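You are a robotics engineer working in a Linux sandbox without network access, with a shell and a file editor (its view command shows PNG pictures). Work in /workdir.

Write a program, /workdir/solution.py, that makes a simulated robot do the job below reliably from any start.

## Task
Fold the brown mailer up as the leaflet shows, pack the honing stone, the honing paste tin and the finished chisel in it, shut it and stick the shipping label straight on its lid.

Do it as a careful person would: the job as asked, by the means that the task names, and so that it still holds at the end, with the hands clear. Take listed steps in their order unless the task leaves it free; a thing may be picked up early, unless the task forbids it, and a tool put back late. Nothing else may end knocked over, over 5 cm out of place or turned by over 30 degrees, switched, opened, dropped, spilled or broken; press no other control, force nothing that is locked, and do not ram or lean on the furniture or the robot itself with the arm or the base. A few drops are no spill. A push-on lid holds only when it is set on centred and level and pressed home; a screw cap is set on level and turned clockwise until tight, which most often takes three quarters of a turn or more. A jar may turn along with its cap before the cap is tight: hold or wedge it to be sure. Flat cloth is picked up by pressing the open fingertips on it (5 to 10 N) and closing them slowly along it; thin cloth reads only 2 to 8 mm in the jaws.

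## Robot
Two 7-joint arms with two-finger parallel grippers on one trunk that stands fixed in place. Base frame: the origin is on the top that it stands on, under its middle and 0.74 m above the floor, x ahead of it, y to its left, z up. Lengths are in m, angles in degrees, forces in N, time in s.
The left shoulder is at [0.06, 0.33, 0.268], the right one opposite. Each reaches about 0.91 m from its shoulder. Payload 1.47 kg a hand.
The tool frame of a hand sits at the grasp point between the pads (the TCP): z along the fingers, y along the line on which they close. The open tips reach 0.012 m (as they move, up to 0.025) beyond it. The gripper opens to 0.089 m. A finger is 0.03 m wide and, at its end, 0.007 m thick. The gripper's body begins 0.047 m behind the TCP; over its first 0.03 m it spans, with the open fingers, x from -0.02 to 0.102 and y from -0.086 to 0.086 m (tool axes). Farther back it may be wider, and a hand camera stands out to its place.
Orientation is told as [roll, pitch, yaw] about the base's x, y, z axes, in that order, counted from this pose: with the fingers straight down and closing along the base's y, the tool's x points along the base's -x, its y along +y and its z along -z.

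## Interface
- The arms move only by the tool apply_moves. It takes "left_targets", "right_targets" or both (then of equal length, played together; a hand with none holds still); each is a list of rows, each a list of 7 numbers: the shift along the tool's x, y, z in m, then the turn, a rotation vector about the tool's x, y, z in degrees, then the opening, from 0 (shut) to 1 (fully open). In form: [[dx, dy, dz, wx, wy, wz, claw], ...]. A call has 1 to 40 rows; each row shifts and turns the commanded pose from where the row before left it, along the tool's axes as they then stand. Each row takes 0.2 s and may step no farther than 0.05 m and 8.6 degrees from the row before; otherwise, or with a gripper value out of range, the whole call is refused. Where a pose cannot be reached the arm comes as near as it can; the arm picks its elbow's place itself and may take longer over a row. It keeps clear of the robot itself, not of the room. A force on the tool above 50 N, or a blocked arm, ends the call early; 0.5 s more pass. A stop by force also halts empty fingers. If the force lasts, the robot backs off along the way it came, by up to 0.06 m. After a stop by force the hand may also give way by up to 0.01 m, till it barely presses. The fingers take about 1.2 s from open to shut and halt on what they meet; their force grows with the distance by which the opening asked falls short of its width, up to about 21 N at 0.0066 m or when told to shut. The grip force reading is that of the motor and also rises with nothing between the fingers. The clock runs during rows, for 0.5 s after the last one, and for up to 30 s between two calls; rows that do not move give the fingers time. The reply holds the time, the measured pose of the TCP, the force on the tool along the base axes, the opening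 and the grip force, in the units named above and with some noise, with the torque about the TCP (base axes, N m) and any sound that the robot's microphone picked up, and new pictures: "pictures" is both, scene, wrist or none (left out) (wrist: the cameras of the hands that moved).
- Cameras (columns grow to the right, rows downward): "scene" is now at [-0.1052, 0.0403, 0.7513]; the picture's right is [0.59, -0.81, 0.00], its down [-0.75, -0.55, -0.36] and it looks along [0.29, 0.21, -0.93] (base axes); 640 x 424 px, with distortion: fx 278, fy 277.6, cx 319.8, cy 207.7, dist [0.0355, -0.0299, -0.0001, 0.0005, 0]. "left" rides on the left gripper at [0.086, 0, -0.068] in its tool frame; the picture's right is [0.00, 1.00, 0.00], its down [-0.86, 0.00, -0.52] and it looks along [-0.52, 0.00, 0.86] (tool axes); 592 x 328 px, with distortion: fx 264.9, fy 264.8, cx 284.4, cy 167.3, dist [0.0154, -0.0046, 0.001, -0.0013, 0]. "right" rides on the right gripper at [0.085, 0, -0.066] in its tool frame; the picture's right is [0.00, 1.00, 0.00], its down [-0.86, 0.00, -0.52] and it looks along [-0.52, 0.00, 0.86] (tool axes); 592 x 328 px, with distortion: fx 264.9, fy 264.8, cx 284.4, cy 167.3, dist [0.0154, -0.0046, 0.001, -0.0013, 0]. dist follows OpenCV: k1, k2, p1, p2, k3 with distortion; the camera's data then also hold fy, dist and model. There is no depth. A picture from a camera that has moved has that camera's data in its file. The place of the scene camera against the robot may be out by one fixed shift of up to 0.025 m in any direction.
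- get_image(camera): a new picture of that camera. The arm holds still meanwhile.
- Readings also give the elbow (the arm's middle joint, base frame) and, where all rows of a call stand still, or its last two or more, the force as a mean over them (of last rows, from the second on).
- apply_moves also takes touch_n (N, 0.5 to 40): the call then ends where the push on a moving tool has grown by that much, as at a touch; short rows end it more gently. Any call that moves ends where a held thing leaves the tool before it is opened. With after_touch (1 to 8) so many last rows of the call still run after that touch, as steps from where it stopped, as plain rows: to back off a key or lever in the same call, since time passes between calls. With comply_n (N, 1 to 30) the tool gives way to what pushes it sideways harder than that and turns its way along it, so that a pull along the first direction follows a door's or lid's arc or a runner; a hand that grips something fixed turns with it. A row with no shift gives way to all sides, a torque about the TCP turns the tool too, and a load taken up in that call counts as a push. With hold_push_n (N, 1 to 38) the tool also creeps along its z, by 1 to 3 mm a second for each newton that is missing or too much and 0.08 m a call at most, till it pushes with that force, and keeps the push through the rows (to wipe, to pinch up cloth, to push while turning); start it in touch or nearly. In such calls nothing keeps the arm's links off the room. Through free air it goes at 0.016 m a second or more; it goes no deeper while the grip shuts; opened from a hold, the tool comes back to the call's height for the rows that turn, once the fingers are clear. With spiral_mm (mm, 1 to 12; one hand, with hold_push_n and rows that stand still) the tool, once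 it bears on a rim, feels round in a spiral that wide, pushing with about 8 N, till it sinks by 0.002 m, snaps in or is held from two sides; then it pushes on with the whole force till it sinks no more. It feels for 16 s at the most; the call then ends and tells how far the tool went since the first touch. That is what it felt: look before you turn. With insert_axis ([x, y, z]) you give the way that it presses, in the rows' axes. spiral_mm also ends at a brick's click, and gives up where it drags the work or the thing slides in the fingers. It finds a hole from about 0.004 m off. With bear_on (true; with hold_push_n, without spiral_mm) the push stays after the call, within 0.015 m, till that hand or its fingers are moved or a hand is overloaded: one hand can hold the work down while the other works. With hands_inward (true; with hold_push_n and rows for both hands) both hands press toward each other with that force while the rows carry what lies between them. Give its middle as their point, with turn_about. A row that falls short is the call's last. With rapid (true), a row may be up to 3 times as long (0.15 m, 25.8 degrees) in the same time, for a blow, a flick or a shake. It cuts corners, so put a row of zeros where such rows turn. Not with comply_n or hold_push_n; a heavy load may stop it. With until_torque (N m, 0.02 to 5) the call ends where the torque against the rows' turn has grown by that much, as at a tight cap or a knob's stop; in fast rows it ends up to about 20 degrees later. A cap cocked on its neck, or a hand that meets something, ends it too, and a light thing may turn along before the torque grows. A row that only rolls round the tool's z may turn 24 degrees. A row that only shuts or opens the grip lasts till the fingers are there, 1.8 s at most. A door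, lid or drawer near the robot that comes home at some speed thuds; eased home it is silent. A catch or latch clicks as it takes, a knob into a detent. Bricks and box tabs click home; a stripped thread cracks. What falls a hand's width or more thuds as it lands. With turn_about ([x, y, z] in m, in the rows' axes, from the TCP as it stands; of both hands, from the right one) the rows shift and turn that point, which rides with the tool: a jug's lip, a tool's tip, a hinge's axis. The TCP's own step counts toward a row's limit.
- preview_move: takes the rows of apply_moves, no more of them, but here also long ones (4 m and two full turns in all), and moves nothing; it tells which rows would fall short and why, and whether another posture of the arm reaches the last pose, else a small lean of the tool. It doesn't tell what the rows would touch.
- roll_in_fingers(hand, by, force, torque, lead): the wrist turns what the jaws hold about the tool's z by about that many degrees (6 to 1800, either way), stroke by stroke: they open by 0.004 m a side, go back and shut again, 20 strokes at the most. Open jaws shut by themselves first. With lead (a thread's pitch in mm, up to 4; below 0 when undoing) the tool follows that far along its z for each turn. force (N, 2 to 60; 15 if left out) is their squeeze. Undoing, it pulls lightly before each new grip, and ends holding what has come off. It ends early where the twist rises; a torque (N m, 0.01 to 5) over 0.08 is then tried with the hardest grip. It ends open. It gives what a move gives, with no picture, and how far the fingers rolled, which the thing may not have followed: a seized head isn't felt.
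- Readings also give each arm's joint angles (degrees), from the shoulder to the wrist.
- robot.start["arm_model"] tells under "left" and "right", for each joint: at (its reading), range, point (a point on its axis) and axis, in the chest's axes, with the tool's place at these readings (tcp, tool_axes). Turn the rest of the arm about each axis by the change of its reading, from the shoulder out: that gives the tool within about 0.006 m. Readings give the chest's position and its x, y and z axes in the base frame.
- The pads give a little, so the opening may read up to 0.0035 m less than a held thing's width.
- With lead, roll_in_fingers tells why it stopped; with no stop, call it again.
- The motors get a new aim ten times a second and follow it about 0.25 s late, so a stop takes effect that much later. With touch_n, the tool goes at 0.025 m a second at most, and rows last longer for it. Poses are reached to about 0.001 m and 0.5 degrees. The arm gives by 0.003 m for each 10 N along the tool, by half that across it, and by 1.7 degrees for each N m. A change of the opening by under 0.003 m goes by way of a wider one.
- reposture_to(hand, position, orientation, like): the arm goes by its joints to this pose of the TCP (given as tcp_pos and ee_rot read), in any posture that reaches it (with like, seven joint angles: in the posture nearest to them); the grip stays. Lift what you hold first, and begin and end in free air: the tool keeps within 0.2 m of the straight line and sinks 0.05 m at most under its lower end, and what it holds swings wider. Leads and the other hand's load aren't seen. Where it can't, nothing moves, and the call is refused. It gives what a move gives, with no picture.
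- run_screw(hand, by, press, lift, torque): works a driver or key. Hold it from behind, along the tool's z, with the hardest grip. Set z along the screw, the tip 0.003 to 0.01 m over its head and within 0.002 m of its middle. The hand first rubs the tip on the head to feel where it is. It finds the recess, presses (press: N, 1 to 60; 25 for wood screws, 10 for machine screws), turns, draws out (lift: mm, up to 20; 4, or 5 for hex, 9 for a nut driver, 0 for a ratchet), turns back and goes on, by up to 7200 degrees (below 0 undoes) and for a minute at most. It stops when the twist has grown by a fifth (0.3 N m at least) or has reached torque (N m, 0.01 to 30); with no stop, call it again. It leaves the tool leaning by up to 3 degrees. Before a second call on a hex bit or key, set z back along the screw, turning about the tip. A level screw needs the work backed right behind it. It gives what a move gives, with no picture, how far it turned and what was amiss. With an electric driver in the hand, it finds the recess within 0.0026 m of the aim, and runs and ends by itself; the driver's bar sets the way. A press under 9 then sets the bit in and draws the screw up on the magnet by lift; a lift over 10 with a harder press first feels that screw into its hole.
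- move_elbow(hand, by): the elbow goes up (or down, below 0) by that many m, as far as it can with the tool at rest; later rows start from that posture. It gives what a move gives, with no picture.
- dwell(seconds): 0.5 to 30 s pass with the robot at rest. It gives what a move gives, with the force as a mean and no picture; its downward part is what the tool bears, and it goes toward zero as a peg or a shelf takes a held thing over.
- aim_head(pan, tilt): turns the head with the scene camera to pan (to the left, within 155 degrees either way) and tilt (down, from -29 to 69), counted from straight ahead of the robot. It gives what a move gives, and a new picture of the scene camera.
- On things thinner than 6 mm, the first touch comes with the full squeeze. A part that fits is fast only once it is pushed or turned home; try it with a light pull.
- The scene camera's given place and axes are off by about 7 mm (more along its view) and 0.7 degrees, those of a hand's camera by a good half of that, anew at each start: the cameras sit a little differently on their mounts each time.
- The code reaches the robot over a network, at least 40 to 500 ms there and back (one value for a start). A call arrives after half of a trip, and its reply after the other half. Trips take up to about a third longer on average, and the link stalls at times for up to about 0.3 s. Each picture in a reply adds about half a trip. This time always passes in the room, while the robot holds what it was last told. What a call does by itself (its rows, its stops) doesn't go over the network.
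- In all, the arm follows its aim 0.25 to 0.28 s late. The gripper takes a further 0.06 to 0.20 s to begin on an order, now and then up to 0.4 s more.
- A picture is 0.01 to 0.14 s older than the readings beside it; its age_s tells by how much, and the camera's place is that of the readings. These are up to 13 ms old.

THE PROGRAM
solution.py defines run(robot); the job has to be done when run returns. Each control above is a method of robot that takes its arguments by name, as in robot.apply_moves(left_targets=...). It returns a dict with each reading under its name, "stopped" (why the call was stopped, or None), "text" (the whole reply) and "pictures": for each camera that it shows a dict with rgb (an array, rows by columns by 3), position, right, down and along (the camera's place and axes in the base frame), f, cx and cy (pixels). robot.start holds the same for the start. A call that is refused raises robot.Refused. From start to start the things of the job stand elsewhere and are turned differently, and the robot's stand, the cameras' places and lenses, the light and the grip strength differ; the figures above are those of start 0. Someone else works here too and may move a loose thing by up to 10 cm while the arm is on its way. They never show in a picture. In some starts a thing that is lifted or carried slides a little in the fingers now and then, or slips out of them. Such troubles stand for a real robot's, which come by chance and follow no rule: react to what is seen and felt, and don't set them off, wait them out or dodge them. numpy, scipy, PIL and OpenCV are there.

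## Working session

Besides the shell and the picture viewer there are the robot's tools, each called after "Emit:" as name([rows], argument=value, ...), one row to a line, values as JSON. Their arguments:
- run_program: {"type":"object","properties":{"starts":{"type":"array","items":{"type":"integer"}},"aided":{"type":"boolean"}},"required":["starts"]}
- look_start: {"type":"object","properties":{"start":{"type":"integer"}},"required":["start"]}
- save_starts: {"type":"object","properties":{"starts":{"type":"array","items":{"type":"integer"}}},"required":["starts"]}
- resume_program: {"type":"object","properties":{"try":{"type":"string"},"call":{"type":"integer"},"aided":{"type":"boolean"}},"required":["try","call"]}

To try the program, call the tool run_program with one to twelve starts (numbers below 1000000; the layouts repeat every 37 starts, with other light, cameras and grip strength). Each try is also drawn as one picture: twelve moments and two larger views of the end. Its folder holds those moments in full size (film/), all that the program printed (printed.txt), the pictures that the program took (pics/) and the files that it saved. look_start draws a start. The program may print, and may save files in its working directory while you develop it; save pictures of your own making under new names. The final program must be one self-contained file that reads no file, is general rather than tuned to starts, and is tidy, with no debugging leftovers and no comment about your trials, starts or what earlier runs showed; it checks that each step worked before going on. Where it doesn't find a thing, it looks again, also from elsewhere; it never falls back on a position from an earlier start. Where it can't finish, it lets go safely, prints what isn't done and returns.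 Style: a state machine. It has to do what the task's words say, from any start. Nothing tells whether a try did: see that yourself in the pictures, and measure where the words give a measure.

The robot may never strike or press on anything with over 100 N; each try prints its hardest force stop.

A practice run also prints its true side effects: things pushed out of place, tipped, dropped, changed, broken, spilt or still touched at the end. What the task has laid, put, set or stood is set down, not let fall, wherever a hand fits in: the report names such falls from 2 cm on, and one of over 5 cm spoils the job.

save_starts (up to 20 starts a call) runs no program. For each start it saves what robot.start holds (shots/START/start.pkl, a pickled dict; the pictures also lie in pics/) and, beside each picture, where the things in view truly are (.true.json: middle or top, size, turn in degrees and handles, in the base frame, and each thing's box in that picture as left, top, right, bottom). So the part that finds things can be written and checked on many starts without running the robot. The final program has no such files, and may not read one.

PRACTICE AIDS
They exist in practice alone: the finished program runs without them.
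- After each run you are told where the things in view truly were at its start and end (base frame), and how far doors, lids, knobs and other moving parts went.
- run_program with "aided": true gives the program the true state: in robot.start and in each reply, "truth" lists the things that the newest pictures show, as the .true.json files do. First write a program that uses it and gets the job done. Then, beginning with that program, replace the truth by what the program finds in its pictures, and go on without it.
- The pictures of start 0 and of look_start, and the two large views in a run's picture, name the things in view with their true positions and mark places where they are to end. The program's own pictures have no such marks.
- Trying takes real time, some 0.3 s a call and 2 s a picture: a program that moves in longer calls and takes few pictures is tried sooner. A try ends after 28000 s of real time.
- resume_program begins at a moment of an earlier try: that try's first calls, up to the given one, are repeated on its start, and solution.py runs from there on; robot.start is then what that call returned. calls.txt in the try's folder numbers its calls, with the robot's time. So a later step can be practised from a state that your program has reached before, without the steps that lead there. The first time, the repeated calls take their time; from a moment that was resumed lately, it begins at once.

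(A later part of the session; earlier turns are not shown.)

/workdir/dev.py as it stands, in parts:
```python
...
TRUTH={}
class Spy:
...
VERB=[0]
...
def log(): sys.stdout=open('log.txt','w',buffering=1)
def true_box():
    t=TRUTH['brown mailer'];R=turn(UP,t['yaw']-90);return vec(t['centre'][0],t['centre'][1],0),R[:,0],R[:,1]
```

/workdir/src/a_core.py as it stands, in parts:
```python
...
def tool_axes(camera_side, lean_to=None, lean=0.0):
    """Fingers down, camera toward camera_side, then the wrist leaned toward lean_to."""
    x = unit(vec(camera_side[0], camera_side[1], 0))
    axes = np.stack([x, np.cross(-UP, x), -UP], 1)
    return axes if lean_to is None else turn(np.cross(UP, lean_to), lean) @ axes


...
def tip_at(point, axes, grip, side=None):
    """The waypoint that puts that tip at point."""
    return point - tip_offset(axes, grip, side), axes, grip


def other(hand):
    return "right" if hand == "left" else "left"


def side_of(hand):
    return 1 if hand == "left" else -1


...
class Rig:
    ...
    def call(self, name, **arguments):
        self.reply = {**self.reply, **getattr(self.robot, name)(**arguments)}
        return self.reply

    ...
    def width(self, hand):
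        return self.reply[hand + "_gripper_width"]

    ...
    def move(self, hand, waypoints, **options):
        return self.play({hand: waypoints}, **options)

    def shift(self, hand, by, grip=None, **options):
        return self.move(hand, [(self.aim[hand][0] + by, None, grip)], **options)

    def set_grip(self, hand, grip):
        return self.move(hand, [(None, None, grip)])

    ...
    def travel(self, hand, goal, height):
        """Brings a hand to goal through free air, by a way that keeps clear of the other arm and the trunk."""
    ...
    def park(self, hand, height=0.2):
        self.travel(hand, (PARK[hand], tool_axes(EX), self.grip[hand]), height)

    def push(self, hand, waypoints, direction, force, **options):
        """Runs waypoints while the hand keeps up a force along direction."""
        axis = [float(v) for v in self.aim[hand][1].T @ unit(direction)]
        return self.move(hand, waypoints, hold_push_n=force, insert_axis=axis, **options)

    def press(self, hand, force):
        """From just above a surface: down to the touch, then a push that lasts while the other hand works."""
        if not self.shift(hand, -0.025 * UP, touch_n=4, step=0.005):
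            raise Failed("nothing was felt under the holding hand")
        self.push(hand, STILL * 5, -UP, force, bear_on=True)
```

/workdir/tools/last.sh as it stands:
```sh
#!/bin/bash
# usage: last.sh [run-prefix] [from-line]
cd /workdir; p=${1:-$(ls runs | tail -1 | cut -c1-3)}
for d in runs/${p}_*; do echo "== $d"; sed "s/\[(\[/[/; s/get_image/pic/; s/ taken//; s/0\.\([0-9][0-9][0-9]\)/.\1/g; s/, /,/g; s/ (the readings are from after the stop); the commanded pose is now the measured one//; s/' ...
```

View /workdir/v/b.png

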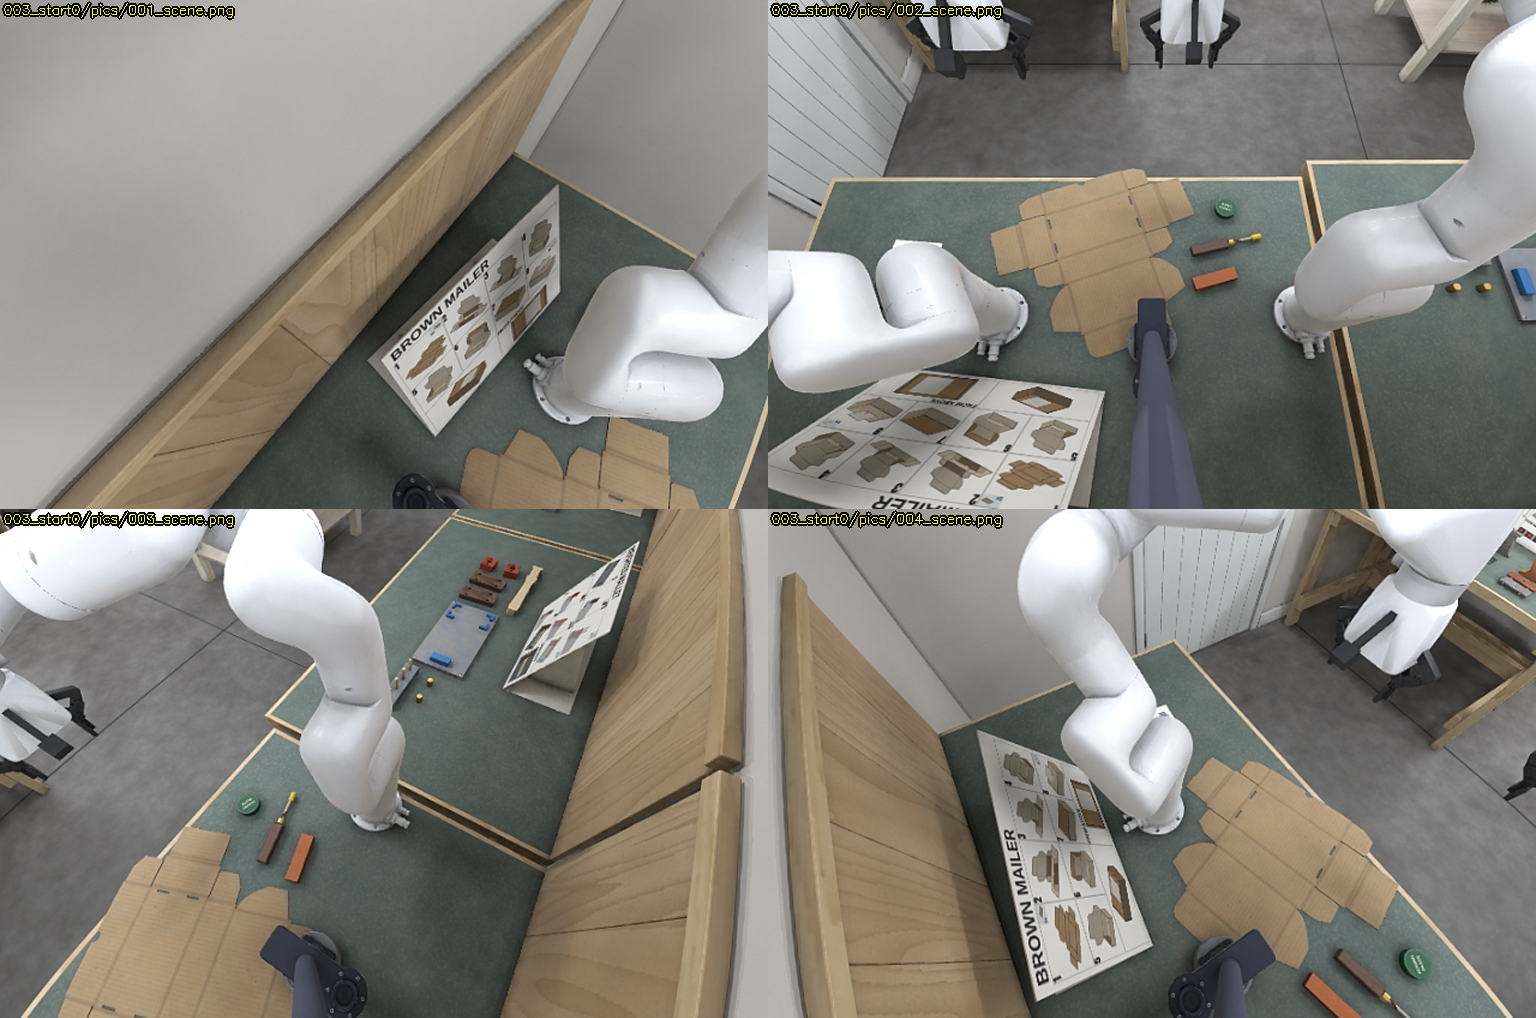

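View /workdir/v/c.png

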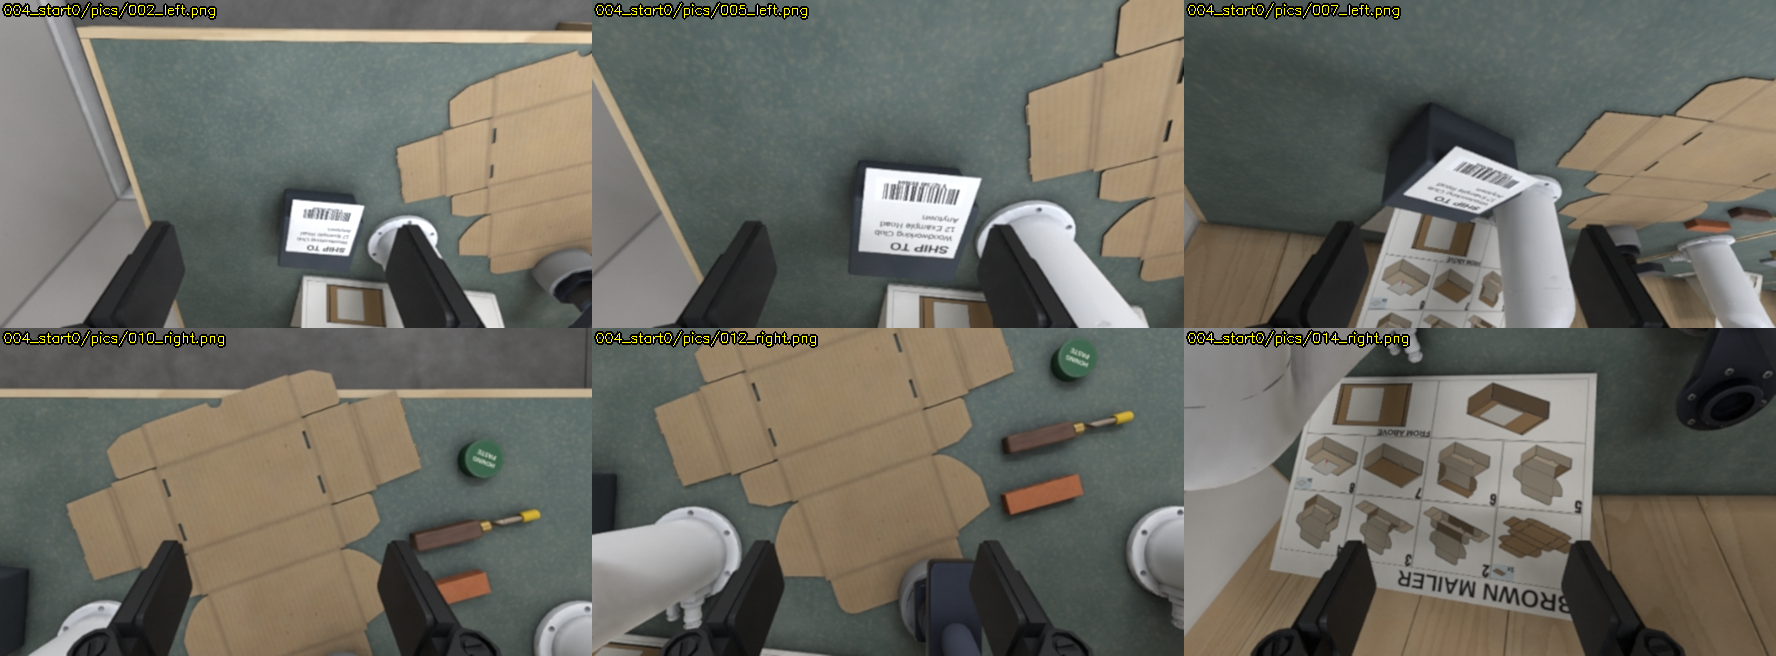

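```bash
cd /workdir; ls runs/022_start17 runs/020_start17; tools/last.sh 022; tools/last.sh 020 | head -30
```

```text
runs/020_start17:
calls.txt
film
film.png
log.txt
pics
printed.txt
solution.py

runs/022_start17:
calls.txt
film
film.png
log.txt
pics
printed.txt
solution.py
== runs/022_start17
#1 3s travel:235 l[361. 480.3 241.8] F=[-0.7,-0.3,-0.3] w=29.8 [.175,.077,.002],90.0,0)] 
#2 7s travel:235 r[174. 94. 41.2] F=[0.1,-0.1,-0.1] w=0.0 [.175,.077,.002],90.0,0)] 
#3 10s travel:235 l[292.4 109.2 41. ] F=[0.0,-0.3,0.0] w=29.8 [.175,.077,.002],90.0,0)] 
#4 12s press:256 r[172. 93. 27.6] F=[-1.2,-0.4,1.2] w=0.0 [.175,.077,.002],90.0,0)] row 4 (right hand): touch
#5 13s push:252<press:258 r[171.8 93.5 26.5] F=[0.1,-6.7,18.6] w=0.0 [.175,.077,.002],90.0,0)] 
#6 15s l[293.3 110.4 27.7] F=[0.9,0.0,0.0] w=29.8 r[171.8 93.5 26.5] F=[-1.2,-6.0,19.1] w=0.0 [.175,.077,.002],90.0,0)] row 5 (left hand): touch
tip [ .0677 .0034 -.0007]
#7 17s push:252 l[283.9 110.3 28.2] F=[8.6,3.0,1.7] w=31.3 r[171.2 94.7 26.6] F=[-2.0,-6.0,21.3] w=0.0 [.172,.078,.002],90.0,0)] 
tip [ .0592 .0033 -.0002]
#8 18s push:252 l[263.8 110.6 61.9] F=[0.4,0.0,0.0] w=29.7 r[170.2 95.4 26.5] F=[-3.9,-5.6,19.1] w=0.0 [0.17,.079,.002],90.0,0)] 
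tip [.0409 .0036 .0335]
#9 19s l[287.8 110. 53.3] F=[0.1,-0.7,-0.1] w=29.7 r[170.2 95.5 26.5] F=[-4.2,-5.5,19.3] w=0.0 [0.17,.079,.002],90.0,0)] 
#10 20s l[301.3 105.8 32.5] F=[1.0,0.2,-0.1] w=29.7 r[170.2 95.5 26.5] F=[-3.4,-4.8,18.9] w=0.0 [0.17,.079,.002],90.0,0)] 
#11 22s l[292.3 107.4 33.2] F=[-0.1,-0.1,-0.4] w=29.7 r[170.3 95.5 26.5] F=[-2.9,-4.6,19.3] w=0.0 [0.17,.079,.002],90.0,0)] 
#12 23s l[286.7 108.1 46.2] F=[-1.0,0.8,0.6] w=29.7 r[170.3 95.5 26.5] F=[-2.1,-4.9,19.1] w=0.0 [0.17,.079,.002],90.0,0)] 
#13 24s l[276. 108.4 58.7] F=[-0.5,-0.6,-0.9] w=29.7 r[170.3 95.5 26.5] F=[-1.9,-4.2,19.3] w=0.0 [0.17,.079,.002],90.0,0)] 
#14 25s l[248.2 107.1 57.3] F=[-0.6,0.1,-0.3] w=29.7 r[170.3 95.6 26.5] F=[-2.8,-5.1,18.8] w=0.0 [0.17,.079,.002],90.0,0)] 
#15 26s l[259.4 107.3 53.3] F=[-1.4,-0.3,1.1] w=17.7 r[170.3 95.6 26.5] F=[-2.6,-4.6,18.9] w=0.0 [0.17,.079,.002],90.0,0)] 
#16 28s set_grip:191 l[259.4 107.2 53.3] F=[-0.1,0.0,0.2] w=0.2 r[170.3 95.6 26.5] F=[-3.1,-4.3,18.2] w=0.0 [0.17,.079,.002],90.0,0)] 
== runs/020_start17
#1 3s travel:228 l[360.9 480.3 241.8] F=[-0.7,-0.3,-0.3] w=40.2 [.175,.077,.002],90.0,0)] 
#2 7s travel:228 r[126.9 108.2 40.4] F=[0.4,-0.5,-0.3] w=0.0 [.175,.077,.002],90.0,0)] 
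#3 10s travel:228 l[287.2 109.1 40.9] F=[0.0,-0.3,-0.1] w=40.2 [.175,.077,.002],90.0,0)] 
#4 12s l[287.9 108.1 26.6] F=[-0.2,0.3,0.1] w=40.2 [.175,.077,.002],90.0,0)] row 5 (left hand): touch
tip [ .0689 .0011 -.001 ]
#5 13s r[127.3 109.2 27.6] F=[0.0,0.7,1.6] w=0.0 [.175,.077,.002],90.0,0)] row 4 (right hand): touch
plain press
#6 14s r[127.4 109.1 27.4] F=[0.7,-1.1,4.6] w=0.0 [.175,.077,.002],90.0,0)] 
#7 16s dwell r[127.4 109.1 27.4] F=[1.1,0.0,5.7] w=0.0 [.175,.077,.002],90.0,0)] 
#8 16s r[127.4 109.1 27.2] F=[1.0,-1.0,7.9] w=0.0 [.175,.077,.002],90.0,0)] 
#9 18s dwell r[127.4 109.1 27.2] F=[1.6,-1.3,8.1] w=0.0 [.175,.077,.002],90.0,0)] 
#10 19s l[284.2 108. 26.7] F=[0.6,-0.3,0.2] w=40.2 r[127.4 109.1 27.2] F=[0.3,-1.3,8.3] w=0.0 [.175,.077,.002],90.0,0)] 
#11 20s l[282.9 108.6 26.6] F=[0.5,-0.2,-0.1] w=40.2 r[127.4 109.2 27.2] F=[0.2,-1.6,8.1] w=0.0 [.175,.077,.002],90.0,0)] 
#12 21s l[281.9 108.3 26.7] F=[-0.7,-0.1,-0.3] w=40.2 r[127.4 109.2 27.2] F=[-0.2,-1.4,8.2] w=0.0 [.175,.077,.002],90.0,0)] 
#13 21s l[280.6 108.6 27. ] F=[2.9,-0.7,-0.2] w=40.4 r[127.2 109.2 27.2] F=[0.5,-1.6,8.7] w=0.0 [.175,.078,.002],90.0,0)] 
#14 22s l[280. 108.2 26.6] F=[3.0,0.7,1.5] w=40.8 r[127. 109.3 27.3] F=[-0.3,-0.5,8.5] w=0.0 [.174,.077,.002],90.0,0)] 
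#15 23s l[285.9 108.7 27.6] F=[0.7,0.3,-0.2] w=40.1 r[127. 109.3 27.2] F=[0.0,-1.6,7.7] w=0.0 [.174,.077,.002],90.0,0)] 
#16 24s r[127.6 106.7 30.7] F=[-0.2,-0.1,0.0] w=0.0 [.174,.077,.002],90.0,0)] 
bear on
#17 25s press:249 r[127.3 106.6 27.6] F=[-0.8,-0.5,2.0] w=0.0 [.174,.078,.002],90.0,0)] row 3 (right hand): touch
#18 26s push:245<press:251 r[127.1 107.3 26.8] F=[-0.3,-9.8,26.1] w=0.0 [.174,.078,.002],90.0,0)] 
#19 28s push:245<press:253 r[127.1 107.3 26.8] F=[-1.8,-9.3,27.4] w=0.0 [.174,.078,.002],90.0,0)] 
#20 29s l[283.3 107.5 27. ] F=[0.2,0.7,0.4] w=40.1 r[127.1 107.4 26.8] F=[-0.6,-9.0,26.7] w=0.0 [.174,.078,.002],90.0,0)] 
#21 29s l[282.1 107.3 26.8] F=[-0.4,-0.8,0.5] w=40.1 r[127.1 107.4 26.8] F=[-0.1,-9.0,26.0] w=0.0 [.174,.078,.002],90.0,0)] 
#22 30s l[281.2 108.4 26.5] F=[-0.9,-0.8,-0.2] w=40.1 r[127.1 107.4 26.8] F=[0.2,-7.8,25.8] w=0.0 [.174,.078,.002],90.0,0)] 
#23 31s l[280.4 108.2 26.8] F=[3.1,1.0,-0.9] w=40.4 r[127.1 107.5 26.8] F=[-1.1,-7.8,26.6] w=0.0 [.174,.078,.002],90.0,0)] 
#24 32s l[280.1 108.2 27.1] F=[5.0,1.8,-0.2] w=41.0 r[127.1 107.5 26.8] F=[0.2,-8.3,25.7] w=0.0 [.174,.078,.002],90.0,0)] 
#25 33s l[279.5 108.3 28. ] F=[5.6,0.9,-0.6] w=40.7 r[127.1 107.5 26.8] F=[-1.3,-8.1,27.2] w=0.0 {front: 1.3}[.174,.078,.002],90.0,0)] 
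#26 34s l[278.7 108. 28.1] F=[9.4,2.7,0.4] w=41.8 r[126.9 107.6 26.8] F=[-0.2,-8.0,26.6] w=0.0 {front: 1.6}[.174,.078,.002],90.0,0)] 
```

```bash
cd /workdir; cat runs/022_start17/solution.py; echo; echo ----; cat runs/014_start33/solution.py | head -50
```

```text
import sys; sys.path.insert(0,'/workdir')
from dev import *
def run(robot):
    log();r=Rig(Spy(robot));t0=time.time()
    pic=lambda c:r.call('get_image',camera=c)
    c,X,Y=true_box()
    w='left' if c[1]>0 else 'right';h=other(w);s=side_of(w);y0=0.03*s
    RH=tool_axes(s*Y,-X,14);cam=-s*Y
    RW=tool_axes(cam,X,9);g=0.33
    H=c+0.0615*X+y0*Y+0.0015*UP;L=0.063
    r.travel(w,(PARK[w],RW,g),0.2)
    r.travel(h,tip_at(c+0.002*X+(y0-0.015*s)*Y+0.015*UP,RH,0),0.15)
    goal=tip_at(H+(L+0.006)*X+0.012*UP,RW,g,X)
    r.travel(w,goal,0.06)
    r.press(h,19)
    r.shift(w,-0.02*UP,touch_n=2,step=0.004);z0=r.tip(w,X)[2];print('tip',r.tip(w,X)-H)
    N=10
    r.push(w,[(r.aim[w][0]-X*0.003-UP*0.001,)]+STILL*5,-X,N);print('tip',r.tip(w,X)-H)
    arc=lambda a,rad:rad*(X*cos(a)+UP*sin(a))
    p=r.aim[w][0];H=H+X*((r.tip(w,X)-H)@X-L+0.001)
    r.push(w,[(p+arc(a,L-.001)-arc(0,L-.001),) for a in np.linspace(0,36,7)[1:]],-arc(12,1),N);print('tip',r.tip(w,X)-H)
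    R2=tool_axes(cam,X,25)
    lo=H+UP*(z0+0.003-H[2])
    r.shift(w,0.025*X-0.008*UP)
    r.move(w,[tip_at(lo+X*(L+0.008),R2,g,X)])
    def under(a,d): return tip_at(H+arc(a,L)+arc(a-90,0.0015)+d*R2[:,2],R2,g,X)
    r.move(w,[tip_at(lo+X*(L-0.003),R2,g,X)]+STILL,step=0.005)
    for ws in ([under(14,0.007),under(22,0.008)],[under(30,0.010),under(40,0.014)],[under(50,0.021),under(58,0.028),under(63,0.033)]): r.move(w,ws,step=0.01)
    def held(a,g=0,rad=0.030): return tip_at(H+arc(a,rad),tool_axes(cam,X,90-a),g)
    r.move(w,[held(65,0.2)],step=0.004);r.set_grip(w,0)
    if r.width(w)<0.001: return
    r.shift(h,0.05*UP)
    r.park(h,0.1)
    r.move(w,[held(a) for a in (70,75,80,85)])
    d=vec(0.33-c[0],0,0)
    if d[0]>0.02:
        r.shift(w,d,step=0.015);H=H+d;pic('scene')
    a0=85;VERB[0]=1
    for A in (110,125,135,145):
        r.move(w,[held(a) for a in np.linspace(a0,A,int(abs(A-a0)/5)+2)[1:]]+STILL*2);pic(w)
        a1=A-50
        r.move(w,[held(a) for a in np.linspace(A,a1,10)[1:]]+STILL*2)
        r.set_grip(w,0.7);pic(w)
        r.set_grip(w,0);a0=a1
    r.set_grip(w,0.5);r.shift(w,0.1*UP);pic('scene')
    r.travel(w,(vec(0.3,0.33,0.2),tool_axes(EX),1),0.2)
    r.travel(h,(vec(0.33,-0.1,0.25),tool_axes(EX,EX,35),1),0.2);pic(h)
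    r.travel(h,(vec(0.2,-0.18,0.25),tool_axes(vec(1,-1,0),vec(1,-1,0),25),1),0.2);pic(h)
    print(time.time()-t0)

----
import sys; sys.path.insert(0,'/workdir')
from lib1 import *
def run(robot):
    log();b=Bot(robot);t0=time.time()
    c=V(0.3205,0.1158,0);X=V(1,0,0);Y=V(0,1,0)
    RL=lean(-X,25,Y);y0=-0.03
    hp=c+V(0.01,y0,0.003)
    b.repost('left',tcp(hp+UP*0.1,RL),RL)
    hold(b,'left',hp,RL,n=28)
    R=lean(X,6,-Y)
    b.repost('right',tcp(c+V(0.14,y0,0.1),R),R)
    H=c+V(0.0615,y0,0.0015)
    pry(b,'right',H,X,0.0628,-Y);b.pic('right')
    b.move(left=[(b.cmd['left'][0]+UP*0.015,)],verbose=False);hold(b,'left',c+V(-0.03,y0,0.003),RL,n=25)
    def P(a,r,off): a=np.radians(a);return H+r*V(np.cos(a),0,np.sin(a))+off*V(np.sin(a),0,-np.cos(a))
    R=lean(X,45,-Y)
    b.move(right=[(tcp(c+V(0.15,y0,0.04),R),R,0),(tcp(c+V(0.135,y0,0.007),R),),(tcp(c+V(0.118,y0,0.007),R),)]+STILL,step=0.01)
    def way(a0,a1):
        w=[]
        for a in np.linspace(a0,a1,int(abs(a1-a0)/6)+2):
            R=lean(X,np.interp(a,[0,60,120],[45,45,20]),-Y);w.append((tcp(P(a,np.interp(a,[10,50],[0.056,0.048]),0.0065),R),R))
        return w
    a0=15
    for A in (110,130,145,160,170):
        b.move(right=way(a0,A)+STILL,step=0.01,ang=4,tag=f'fold {A}');b.pic('right')
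        a0=A-75
        b.move(right=way(A,a0)+STILL,step=0.01,ang=4,tag='back');b.pic('right')
    b.pic('scene');print(time.time()-t0)
```

```bash
cd /workdir; cat >> dev.py <<'EOF'
def start_no(): return int(os.getcwd().split('start')[-1].split('_')[0].split('/')[0])
def ang(n): return TRUTH[n]['now']
EOF
cat > solution.py <<'EOF'
import sys; sys.path.insert(0,'/workdir')
from dev import *
def run(robot):
    log();r=Rig(Spy(robot));t0=time.time()
    pic=lambda c:r.call('get_image',camera=c)
    c,X,Y=true_box()
    mode,N,rows={17:('pad',13,10),35:('side',13,10),9:('side',9,10),11:('pad',9,10)}[start_no()]
    w='left' if c[1]>0 else 'right';h=other(w);s=side_of(w);y0=0.035*s
    RH=tool_axes(s*Y,-X,16);cam=-s*Y
    if mode=='pad': RW=tool_axes(cam,X,4.2);g=0.55;off=lambda:0*X
    else: RW=tool_axes(X,X,0.5);g=0;off=lambda:0.015*X
    H=c+0.0615*X+y0*Y+0.0015*UP;L=0.063
    side=X if mode=='pad' else None
    r.travel(w,(PARK[w],RW,g),0.2)
    r.travel(h,tip_at(c+0.002*X+y0*Y+0.015*UP,RH,0),0.15)
    goal=tip_at(H+(L+0.006)*X+0.012*UP+off(),RW,g,side)
    r.travel(w,goal,0.06)
    r.press(h,21)
    tip=lambda:r.tip(w,side)-off()
    r.shift(w,-0.02*UP,touch_n=2,step=0.004);z0=tip()[2];print('tip',tip()-H)
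    r.push(w,[(r.aim[w][0]-X*0.003-UP*0.001,)]+STILL*6,-X,N);print('tip',tip()-H)
    arc=lambda a,rad:rad*(X*cos(a)+UP*sin(a))
    p=r.aim[w][0];H=H+X*((tip()-H)@X-L+0.001)
    r.push(w,[(p+arc(a,L-.001)-arc(0,L-.001),) for a in np.linspace(0,36,rows+1)[1:]],-arc(12,1),N);print('tip',tip()-H)
    pic('scene')
    R2=tool_axes(cam,X,25);g=0.33
    lo=H+UP*(z0+0.003-H[2])
    r.shift(w,0.03*X-0.004*UP)
    r.move(w,[tip_at(lo+X*(L+0.018)+0.02*UP,R2,g,X),tip_at(lo+X*(L+0.008),R2,g,X)]);pic('scene')
    if ang('front wall')<5: return
    def under(a,d): return tip_at(H+arc(a,L)+arc(a-90,0.0015)+d*R2[:,2],R2,g,X)
    r.move(w,[tip_at(lo+X*(L-0.003),R2,g,X)]+STILL,step=0.005)
    for ws in ([under(14,0.007),under(22,0.008)],[under(30,0.010),under(40,0.014)],[under(50,0.021),under(58,0.028),under(63,0.033)]): r.move(w,ws,step=0.01)
    pic('scene')
    def held(a,g=0,rad=0.030): return tip_at(H+arc(a,rad),tool_axes(cam,X,90-a),g)
    r.move(w,[held(65,0.2)],step=0.004);r.set_grip(w,0)
    if r.width(w)<0.001: return
    r.shift(h,0.05*UP)
    r.park(h,0.1)
    r.move(w,[held(a) for a in (70,75,80,85)])
    d=vec(0.33-c[0],0,0)
    if d[0]>0.02:
        r.shift(w,d,step=0.015);H=H+d;pic('scene')
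    a0=85;VERB[0]=1
    for A in (105,118,128,138):
        r.move(w,[held(a) for a in np.linspace(a0,A,int(abs(A-a0)/5)+2)[1:]]+STILL*2);pic('scene')
        a1=A-45
        r.move(w,[held(a) for a in np.linspace(A,a1,10)[1:]]+STILL*2)
        r.set_grip(w,0.5);pic('scene')
        r.set_grip(w,0);a0=a1
    r.set_grip(w,0.5);r.shift(w,0.1*UP);pic('scene')
    print(time.time()-t0)
EOF
```

```text
(no output)
```

Emit:
run_program(starts=[17,35,9,11], aided=true)

```text
start 17: the program ran to its end; ended at 22 s after 12 calls; force stops 0; side effects: pk box is still touched; picture: runs/024_start17/film.png
truly, at the start (base frame, m): brown mailer middle [0.175, 0.077, 0.002], turned 90.0 degrees; honing stone middle [0.254, -0.266, 0.009], turned -151.0 degrees; brown mailer inside top [0.171, 0.077, 0.003], turned 90.0 degrees; honing paste tin middle [0.24, -0.409, 0.009], turned -148.0 degrees; finished chisel middle [0.207, -0.193, 0.01], turned -176.0 degrees; shipping label middle [0.253, 0.489, 0.075], turned 66.0 degrees; brown mailer front wall middle [0.267, 0.077, 0.002], turned to 0.0 degrees (shut 90.0, open 0.0); brown mailer right front ear middle [0.266, 0.209, 0.002], turned to -0.0 degrees (shut 90.0, open 0.0); brown mailer left front ear middle [0.266, -0.056, 0.002], turned to -0.0 degrees (shut 90.0, open 0.0); brown mailer right outer wall middle [0.175, 0.217, 0.002], turned to 0.0 degrees (shut 90.0, open 0.0); brown mailer left inner wall middle [0.175, -0.133, 0.002], turned to 0.0 degrees (shut 90.0, open 0.0); brown mailer left wall top middle [0.175, -0.098, 0.002], turned to 0.0 degrees (shut 90.0, open 0.0); brown mailer right wall top middle [0.175, 0.251, 0.002], turned to 0.0 degrees (shut 90.0, open 0.0);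 brown mailer left outer wall middle [0.175, -0.063, 0.002], turned to 0.0 degrees (shut 90.0, open 0.0); brown mailer right inner wall middle [0.175, 0.286, 0.002], turned to 0.0 degrees (shut 90.0, open 0.0); brown mailer back wall middle [0.081, 0.077, 0.002], turned to -0.0 degrees (shut 90.0, open 0.0)
truly, at the end (base frame, m): brown mailer middle [0.172, 0.082, 0.002], turned 90.0 degrees; honing stone middle [0.254, -0.266, 0.009], turned -151.0 degrees; honing paste tin middle [0.24, -0.409, 0.009], turned -148.0 degrees; finished chisel middle [0.207, -0.193, 0.01], turned -176.0 degrees; shipping label middle [0.253, 0.489, 0.075], turned 66.0 degrees; brown mailer front wall middle [0.265, 0.082, 0.002], turned to 0.1 degrees (shut 90.0, open 0.0); brown mailer back wall middle [0.079, 0.082, 0.002], turned to 0.0 degrees (shut 90.0, open 0.0); brown mailer right outer wall middle [0.172, 0.222, 0.002], turned to 0.0 degrees (shut 90.0, open 0.0); brown mailer right front ear middle [0.264, 0.214, 0.002], turned to 0.0 degrees (shut 90.0, open 0.0); brown mailer right back ear middle [0.08, 0.214, 0.002], turned to 0.0 degrees (shut 90.0, open 0.0); brown mailer right wall top middle [0.172, 0.257, 0.002], turned to -0.0 degrees (shut 90.0, open 0.0); brown mailer left front ear middle [0.264, -0.05, 0.002], turned to 0.0 degrees (shut 90.0, open 0.0); brown mailer right inner wall middle [0.172, 0.291, 0.002], turned to -0.0 degrees (shut 90.0, open 0.0); brown mailer left outer wall middle [0.173, -0.058, 0.002], turned to 0.0 degrees (shut 90.0, open 0.0); brown mailer lid middle [-0.012, 0.081, 0.002], turned to 0.0 degrees (shut 90.0, open 0.0); brown mailer left back ear middle [0.081, -0.051, 0.002], turned to 0.0 degrees (shut 90.0, open 0.0)
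truly, parts that move: brown mailer front wall turns from 90 (shut) to 0 (open) degrees: 0 at the start, 0 to 0.1 on the way, 0.1 at the end; brown mailer right front ear turns from 90 (shut) to 0 (open) degrees: -0 at the start, -0 to -0 on the way, 0 at the end; brown mailer left front ear turns from 90 (shut) to 0 (open) degrees: -0 at the start, -0 to -0 on the way, 0 at the end; brown mailer right outer wall turns from 90 (shut) to 0 (open) degrees: 0 at the start, 0 to 0.1 on the way, 0 at the end; brown mailer left inner wall turns from 90 (shut) to 0 (open) degrees: 0 at the start, 0 to 0 on the way, 0 at the end; brown mailer left wall top turns from 90 (shut) to 0 (open) degrees: 0 at the start, 0 to 0 on the way, 0 at the end; brown mailer right wall top turns from 90 (shut) to 0 (open) degrees: 0 at the start, 0 to 0 on the way, -0 at the end; brown mailer left outer wall turns from 90 (shut) to 0 (open) degrees: 0 at the start, 0 to 0 on the way, 0 at the end

start 35: the program ran to its end; ended at 95 s after 51 calls; force stops 0; side effects: none; picture: runs/024_start35/film.png
truly, at the start (base frame, m): brown mailer middle [0.25, 0.04, 0.002], turned 93.0 degrees; honing stone middle [0.122, -0.199, 0.009], turned 148.0 degrees; brown mailer inside top [0.246, 0.04, 0.003], turned 93.0 degrees; honing paste tin middle [0.177, -0.296, 0.009], turned 143.0 degrees; finished chisel middle [0.231, -0.425, 0.01], turned -38.0 degrees; shipping label middle [0.285, 0.388, 0.075], turned 76.0 degrees; maple dowel middle [0.187, -0.772, 0.033], turned 90.0 degrees; maple dowel middle [0.187, -0.814, 0.033], turned 90.0 degrees; brown mailer front wall middle [0.343, 0.045, 0.002], turned to 0.0 degrees (shut 90.0, open 0.0); brown mailer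 right front ear middle [0.335, 0.177, 0.002], turned to -0.0 degrees (shut 90.0, open 0.0); maple dowel middle [0.187, -0.856, 0.033], turned 90.0 degrees; dowel rack middle [0.187, -0.835, 0.011], turned 90.0 degrees; maple dowel middle [0.187, -0.898, 0.033], turned 90.0 degrees; brown mailer right outer wall middle [0.243, 0.18, 0.002], turned to 0.0 degrees (shut 90.0, open 0.0); brown mailer left front ear middle [0.349, -0.087, 0.002], turned to -0.0 degrees (shut 90.0, open 0.0); brown mailer right wall top middle [0.241, 0.214, 0.002], turned to 0.0 degrees (shut 90.0, open 0.0)
truly, at the end (base frame, m): brown mailer middle [0.33, 0.045, 0.002], turned 93.0 degrees; honing stone middle [0.122, -0.199, 0.009], turned 148.0 degrees; brown mailer inside top [0.326, 0.044, 0.003], turned 93.0 degrees; honing paste tin middle [0.177, -0.296, 0.009], turned 143.0 degrees; finished chisel middle [0.231, -0.425, 0.01], turned -38.0 degrees; shipping label middle [0.285, 0.388, 0.075], turned 76.0 degrees; brown mailer front wall middle [0.399, 0.049, 0.032], turned to 75.8 degrees (shut 90.0, open 0.0); brown mailer right front ear middle [0.391, 0.181, 0.031], turned to -1.1 degrees (shut 90.0, open 0.0); brown mailer right outer wall middle [0.321, 0.184, 0.002], turned to 0.0 degrees (shut 90.0, open 0.0); brown mailer left front ear middle [0.407, -0.083, 0.031], turned to -1.1 degrees (shut 90.0, open 0.0); brown mailer back wall middle [0.237, 0.039, 0.002], turned to -0.0 degrees (shut 90.0, open 0.0); brown mailer right wall top middle [0.319, 0.219, 0.002], turned to 0.0 degrees (shut 90.0, open 0.0); brown mailer left outer wall middle [0.338, -0.095, 0.002], turned to 0.0 degrees (shut 90.0, open 0.0); brown mailer right back ear middle [0.23, 0.171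, 0.002], turned to 0.1 degrees (shut 90.0, open 0.0); brown mailer right inner wall middle [0.317, 0.253, 0.002], turned to -0.0 degrees (shut 90.0, open 0.0); brown mailer left wall top middle [0.34, -0.13, 0.002], turned to 0.0 degrees (shut 90.0, open 0.0)
truly, parts that move: brown mailer front wall turns from 90 (shut) to 0 (open) degrees: 0 at the start, 0 to 138.6 on the way, 75.8 at the end; brown mailer right front ear turns from 90 (shut) to 0 (open) degrees: -0 at the start, -4.7 to -0 on the way, -1.1 at the end; brown mailer right outer wall turns from 90 (shut) to 0 (open) degrees: 0 at the start, 0 to 0.5 on the way, 0 at the end; brown mailer left front ear turns from 90 (shut) to 0 (open) degrees: -0 at the start, -4.7 to -0 on the way, -1.1 at the end; brown mailer right wall top turns from 90 (shut) to 0 (open) degrees: 0 at the start, 0 to 0 on the way, 0 at the end; brown mailer right inner wall turns from 90 (shut) to 0 (open) degrees: 0 at the start, 0 to 0 on the way, -0 at the end; brown mailer back wall turns from 90 (shut) to 0 (open) degrees: -0 at the start, -0 to -0 on the way, -0 at the end; brown mailer right back ear turns from 90 (shut) to 0 (open) degrees: 0 at the start, 0 to 0.1 on the way, 0.1 at the end

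start 9: the program ran to its end; ended at 31 s after 12 calls; force stops 0; side effects: pk box is still touched; picture: runs/024_start9/film.png
truly, at the start (base frame, m): brown mailer middle [0.234, 0.011, 0.002], turned 81.0 degrees; honing stone middle [0.199, -0.34, 0.009], turned -129.0 degrees; brown mailer inside top [0.23, 0.011, 0.003], turned 81.0 degrees; honing paste tin middle [0.371, -0.348, 0.009], turned 114.0 degrees; finished chisel middle [0.317, -0.191, 0.01], turned -153.0 degrees; shipping label middle [0.306, 0.5, 0.075], turned 106.0 degrees; brown mailer right front ear middle [0.344, 0.128, 0.002], turned to -0.0 degrees (shut 90.0, open 0.0); brown mailer front wall middle [0.325, -0.003, 0.002], turned to 0.0 degrees (shut 90.0, open 0.0); brown mailer right outer wall middle [0.255, 0.149, 0.002], turned to 0.0 degrees (shut 90.0, open 0.0); brown mailer right wall top middle [0.26, 0.184, 0.002], turned to 0.0 degrees (shut 90.0, open 0.0); brown mailer right inner wall middle [0.265, 0.218, 0.002], turned to 0.0 degrees (shut 90.0, open 0.0); brown mailer left front ear middle [0.304, -0.134, 0.002], turned to -0.0 degrees (shut 90.0, open 0.0); brown mailer left inner wall middle [0.202, -0.196, 0.002], turned to 0.0 degrees (shut 90.0, open 0.0); brown mailer left wall top middle [0.207, -0.162, 0.002], turned to 0.0 degrees (shut 90.0, open 0.0); brown mailer right back ear middle [0.163, 0.156, 0.002], turned to 0.0 degrees (shut 90.0, open 0.0); brown mailer left outer wall middle [0.212, -0.128, 0.002], turned to 0.0 degrees (shut 90.0, open 0.0)
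truly, at the end (base frame, m): brown mailer middle [0.231, 0.013, 0.002], turned 81.0 degrees; honing stone middle [0.199, -0.34, 0.009], turned -129.0 degrees; brown mailer inside top [0.227, 0.013, 0.003], turned 81.0 degrees; honing paste tin middle [0.371, -0.348, 0.009], turned 114.0 degrees; finished chisel middle [0.317, -0.191, 0.01], turned -153.0 degrees; shipping label middle [0.306, 0.5, 0.075], turned 106.0 degrees; brown mailer front wall middle [0.323, -0.001, 0.004], turned to 4.0 degrees (shut 90.0, open 0.0); brown mailer back wall middle [0.139, 0.027, 0.002], turned to 0.0 degrees (shut 90.0, open 0.0); brown mailer right outer wall middle [0.253, 0.151, 0.002], turned to 0.0 degrees (shut 90.0, open 0.0); brown mailer right front ear middle [0.342, 0.13, 0.004], turned to 0.0 degrees (shut 90.0, open 0.0); brown mailer right back ear middle [0.161, 0.157, 0.002], turned to 0.0 degrees (shut 90.0, open 0.0); brown mailer right wall top middle [0.258, 0.186, 0.002], turned to -0.0 degrees (shut 90.0, open 0.0); brown mailer left front ear middle [0.302, -0.132, 0.004], turned to 0.0 degrees (shut 90.0, open 0.0); brown mailer right inner wall middle [0.263, 0.219, 0.002], turned to -0.0 degrees (shut 90.0, open 0.0); brown mailer left outer wall middle [0.21, -0.126, 0.002], turned to 0.0 degrees (shut 90.0, open 0.0); brown mailer lid middle [0.049, 0.041, 0.002], turned to -0.0 degrees (shut 90.0, open 0.0)
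truly, parts that move: brown mailer right front ear turns from 90 (shut) to 0 (open) degrees: -0 at the start, -0 to -0 on the way, 0 at the end; brown mailer front wall turns from 90 (shut) to 0 (open) degrees: 0 at the start, 0 to 4 on the way, 4 at the end; brown mailer right outer wall turns from 90 (shut) to 0 (open) degrees: 0 at the start, 0 to 0 on the way, 0 at the end; brown mailer right wall top turns from 90 (shut) to 0 (open) degrees: 0 at the start, 0 to 0 on the way, -0 at the end; brown mailer right inner wall turns from 90 (shut) to 0 (open) degrees: 0 at the start, 0 to 0 on the way, -0 at the end; brown mailer left front ear turns from 90 (shut) to 0 (open) degrees: -0 at the start, -0 to -0 on the way, 0 at the end; brown mailer left inner wall turns from 90 (shut) to 0 (open) degrees: 0 at the start, 0 to 0 on the way, 0 at the end; brown mailer left wall top turns from 90 (shut) to 0 (open) degrees: 0 at the start, 0 to 0 on the way, 0 at the end

start 11: the program ran to its end; ended at 22 s after 12 calls; force stops 0; side effects: pk box is still touched; picture: runs/024_start11/film.png
truly, at the start (base frame, m): brown mailer middle [0.216, 0.133, 0.002], turned 91.0 degrees; honing stone middle [0.268, -0.192, 0.009], turned 72.0 degrees; brown mailer inside top [0.212, 0.133, 0.003], turned 91.0 degrees; honing paste tin middle [0.23, -0.328, 0.009], turned -178.0 degrees; finished chisel middle [0.059, -0.226, 0.01], turned 180.0 degrees; shipping label middle [0.014, 0.495, 0.075], turned 119.0 degrees; brown mailer front wall middle [0.308, 0.135, 0.002], turned to 0.0 degrees (shut 90.0, open 0.0); brown mailer right front ear middle [0.304, 0.267, 0.002], turned to -0.0 degrees (shut 90.0, open 0.0); brown mailer left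 front ear middle [0.31, 0.002, 0.002], turned to -0.0 degrees (shut 90.0, open 0.0); brown mailer left inner wall middle [0.22, -0.076, 0.002], turned to 0.0 degrees (shut 90.0, open 0.0); brown mailer left wall top middle [0.219, -0.042, 0.002], turned to 0.0 degrees (shut 90.0, open 0.0); brown mailer left outer wall middle [0.219, -0.007, 0.002], turned to 0.0 degrees (shut 90.0, open 0.0); brown mailer right outer wall middle [0.212, 0.273, 0.002], turned to 0.0 degrees (shut 90.0, open 0.0); brown mailer right wall top middle [0.212, 0.307, 0.002], turned to 0.0 degrees (shut 90.0, open 0.0); brown mailer right inner wall middle [0.211, 0.342, 0.002], turned to 0.0 degrees (shut 90.0, open 0.0); brown mailer left back ear middle [0.127, -0.002, 0.002], turned to 0.0 degrees (shut 90.0, open 0.0)
truly, at the end (base frame, m): brown mailer middle [0.213, 0.136, 0.002], turned 91.0 degrees; honing stone middle [0.268, -0.192, 0.009], turned 72.0 degrees; brown mailer inside top [0.209, 0.136, 0.003], turned 91.0 degrees; honing paste tin middle [0.23, -0.328, 0.009], turned -178.0 degrees; finished chisel middle [0.059, -0.226, 0.01], turned 180.0 degrees; shipping label middle [0.014, 0.495, 0.075], turned 119.0 degrees; brown mailer front wall middle [0.306, 0.139, 0.002], turned to 1.0 degrees (shut 90.0, open 0.0); brown mailer back wall middle [0.12, 0.134, 0.002], turned to 0.0 degrees (shut 90.0, open 0.0); brown mailer right outer wall middle [0.209, 0.276, 0.002], turned to 0.1 degrees (shut 90.0, open 0.0); brown mailer right front ear middle [0.301, 0.271, 0.002], turned to 0.0 degrees (shut 90.0, open 0.0); brown mailer right back ear middle [0.118, 0.266, 0.002], turned to 0.0 degrees (shut 90.0, open 0.0); brown mailer right wall top middle [0.208,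 0.311, 0.002], turned to -0.0 degrees (shut 90.0, open 0.0); brown mailer left front ear middle [0.308, 0.006, 0.002], turned to 0.0 degrees (shut 90.0, open 0.0); brown mailer right inner wall middle [0.208, 0.345, 0.002], turned to -0.0 degrees (shut 90.0, open 0.0); brown mailer left outer wall middle [0.216, -0.004, 0.002], turned to 0.0 degrees (shut 90.0, open 0.0); brown mailer lid middle [0.028, 0.132, 0.002], turned to 0.0 degrees (shut 90.0, open 0.0)
truly, parts that move: brown mailer front wall turns from 90 (shut) to 0 (open) degrees: 0 at the start, 0 to 1 on the way, 1 at the end; brown mailer right front ear turns from 90 (shut) to 0 (open) degrees: -0 at the start, -0 to -0 on the way, 0 at the end; brown mailer left front ear turns from 90 (shut) to 0 (open) degrees: -0 at the start, -0 to -0 on the way, 0 at the end; brown mailer left inner wall turns from 90 (shut) to 0 (open) degrees: 0 at the start, 0 to 0 on the way, 0 at the end; brown mailer left wall top turns from 90 (shut) to 0 (open) degrees: 0 at the start, 0 to 0 on the way, 0 at the end; brown mailer left outer wall turns from 90 (shut) to 0 (open) degrees: 0 at the start, 0 to 0 on the way, 0 at the end; brown mailer right outer wall turns from 90 (shut) to 0 (open) degrees: 0 at the start, 0 to 0.1 on the way, 0.1 at the end; brown mailer right wall top turns from 90 (shut) to 0 (open) degrees: 0 at the start, 0 to 0 on the way, -0 at the end
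```

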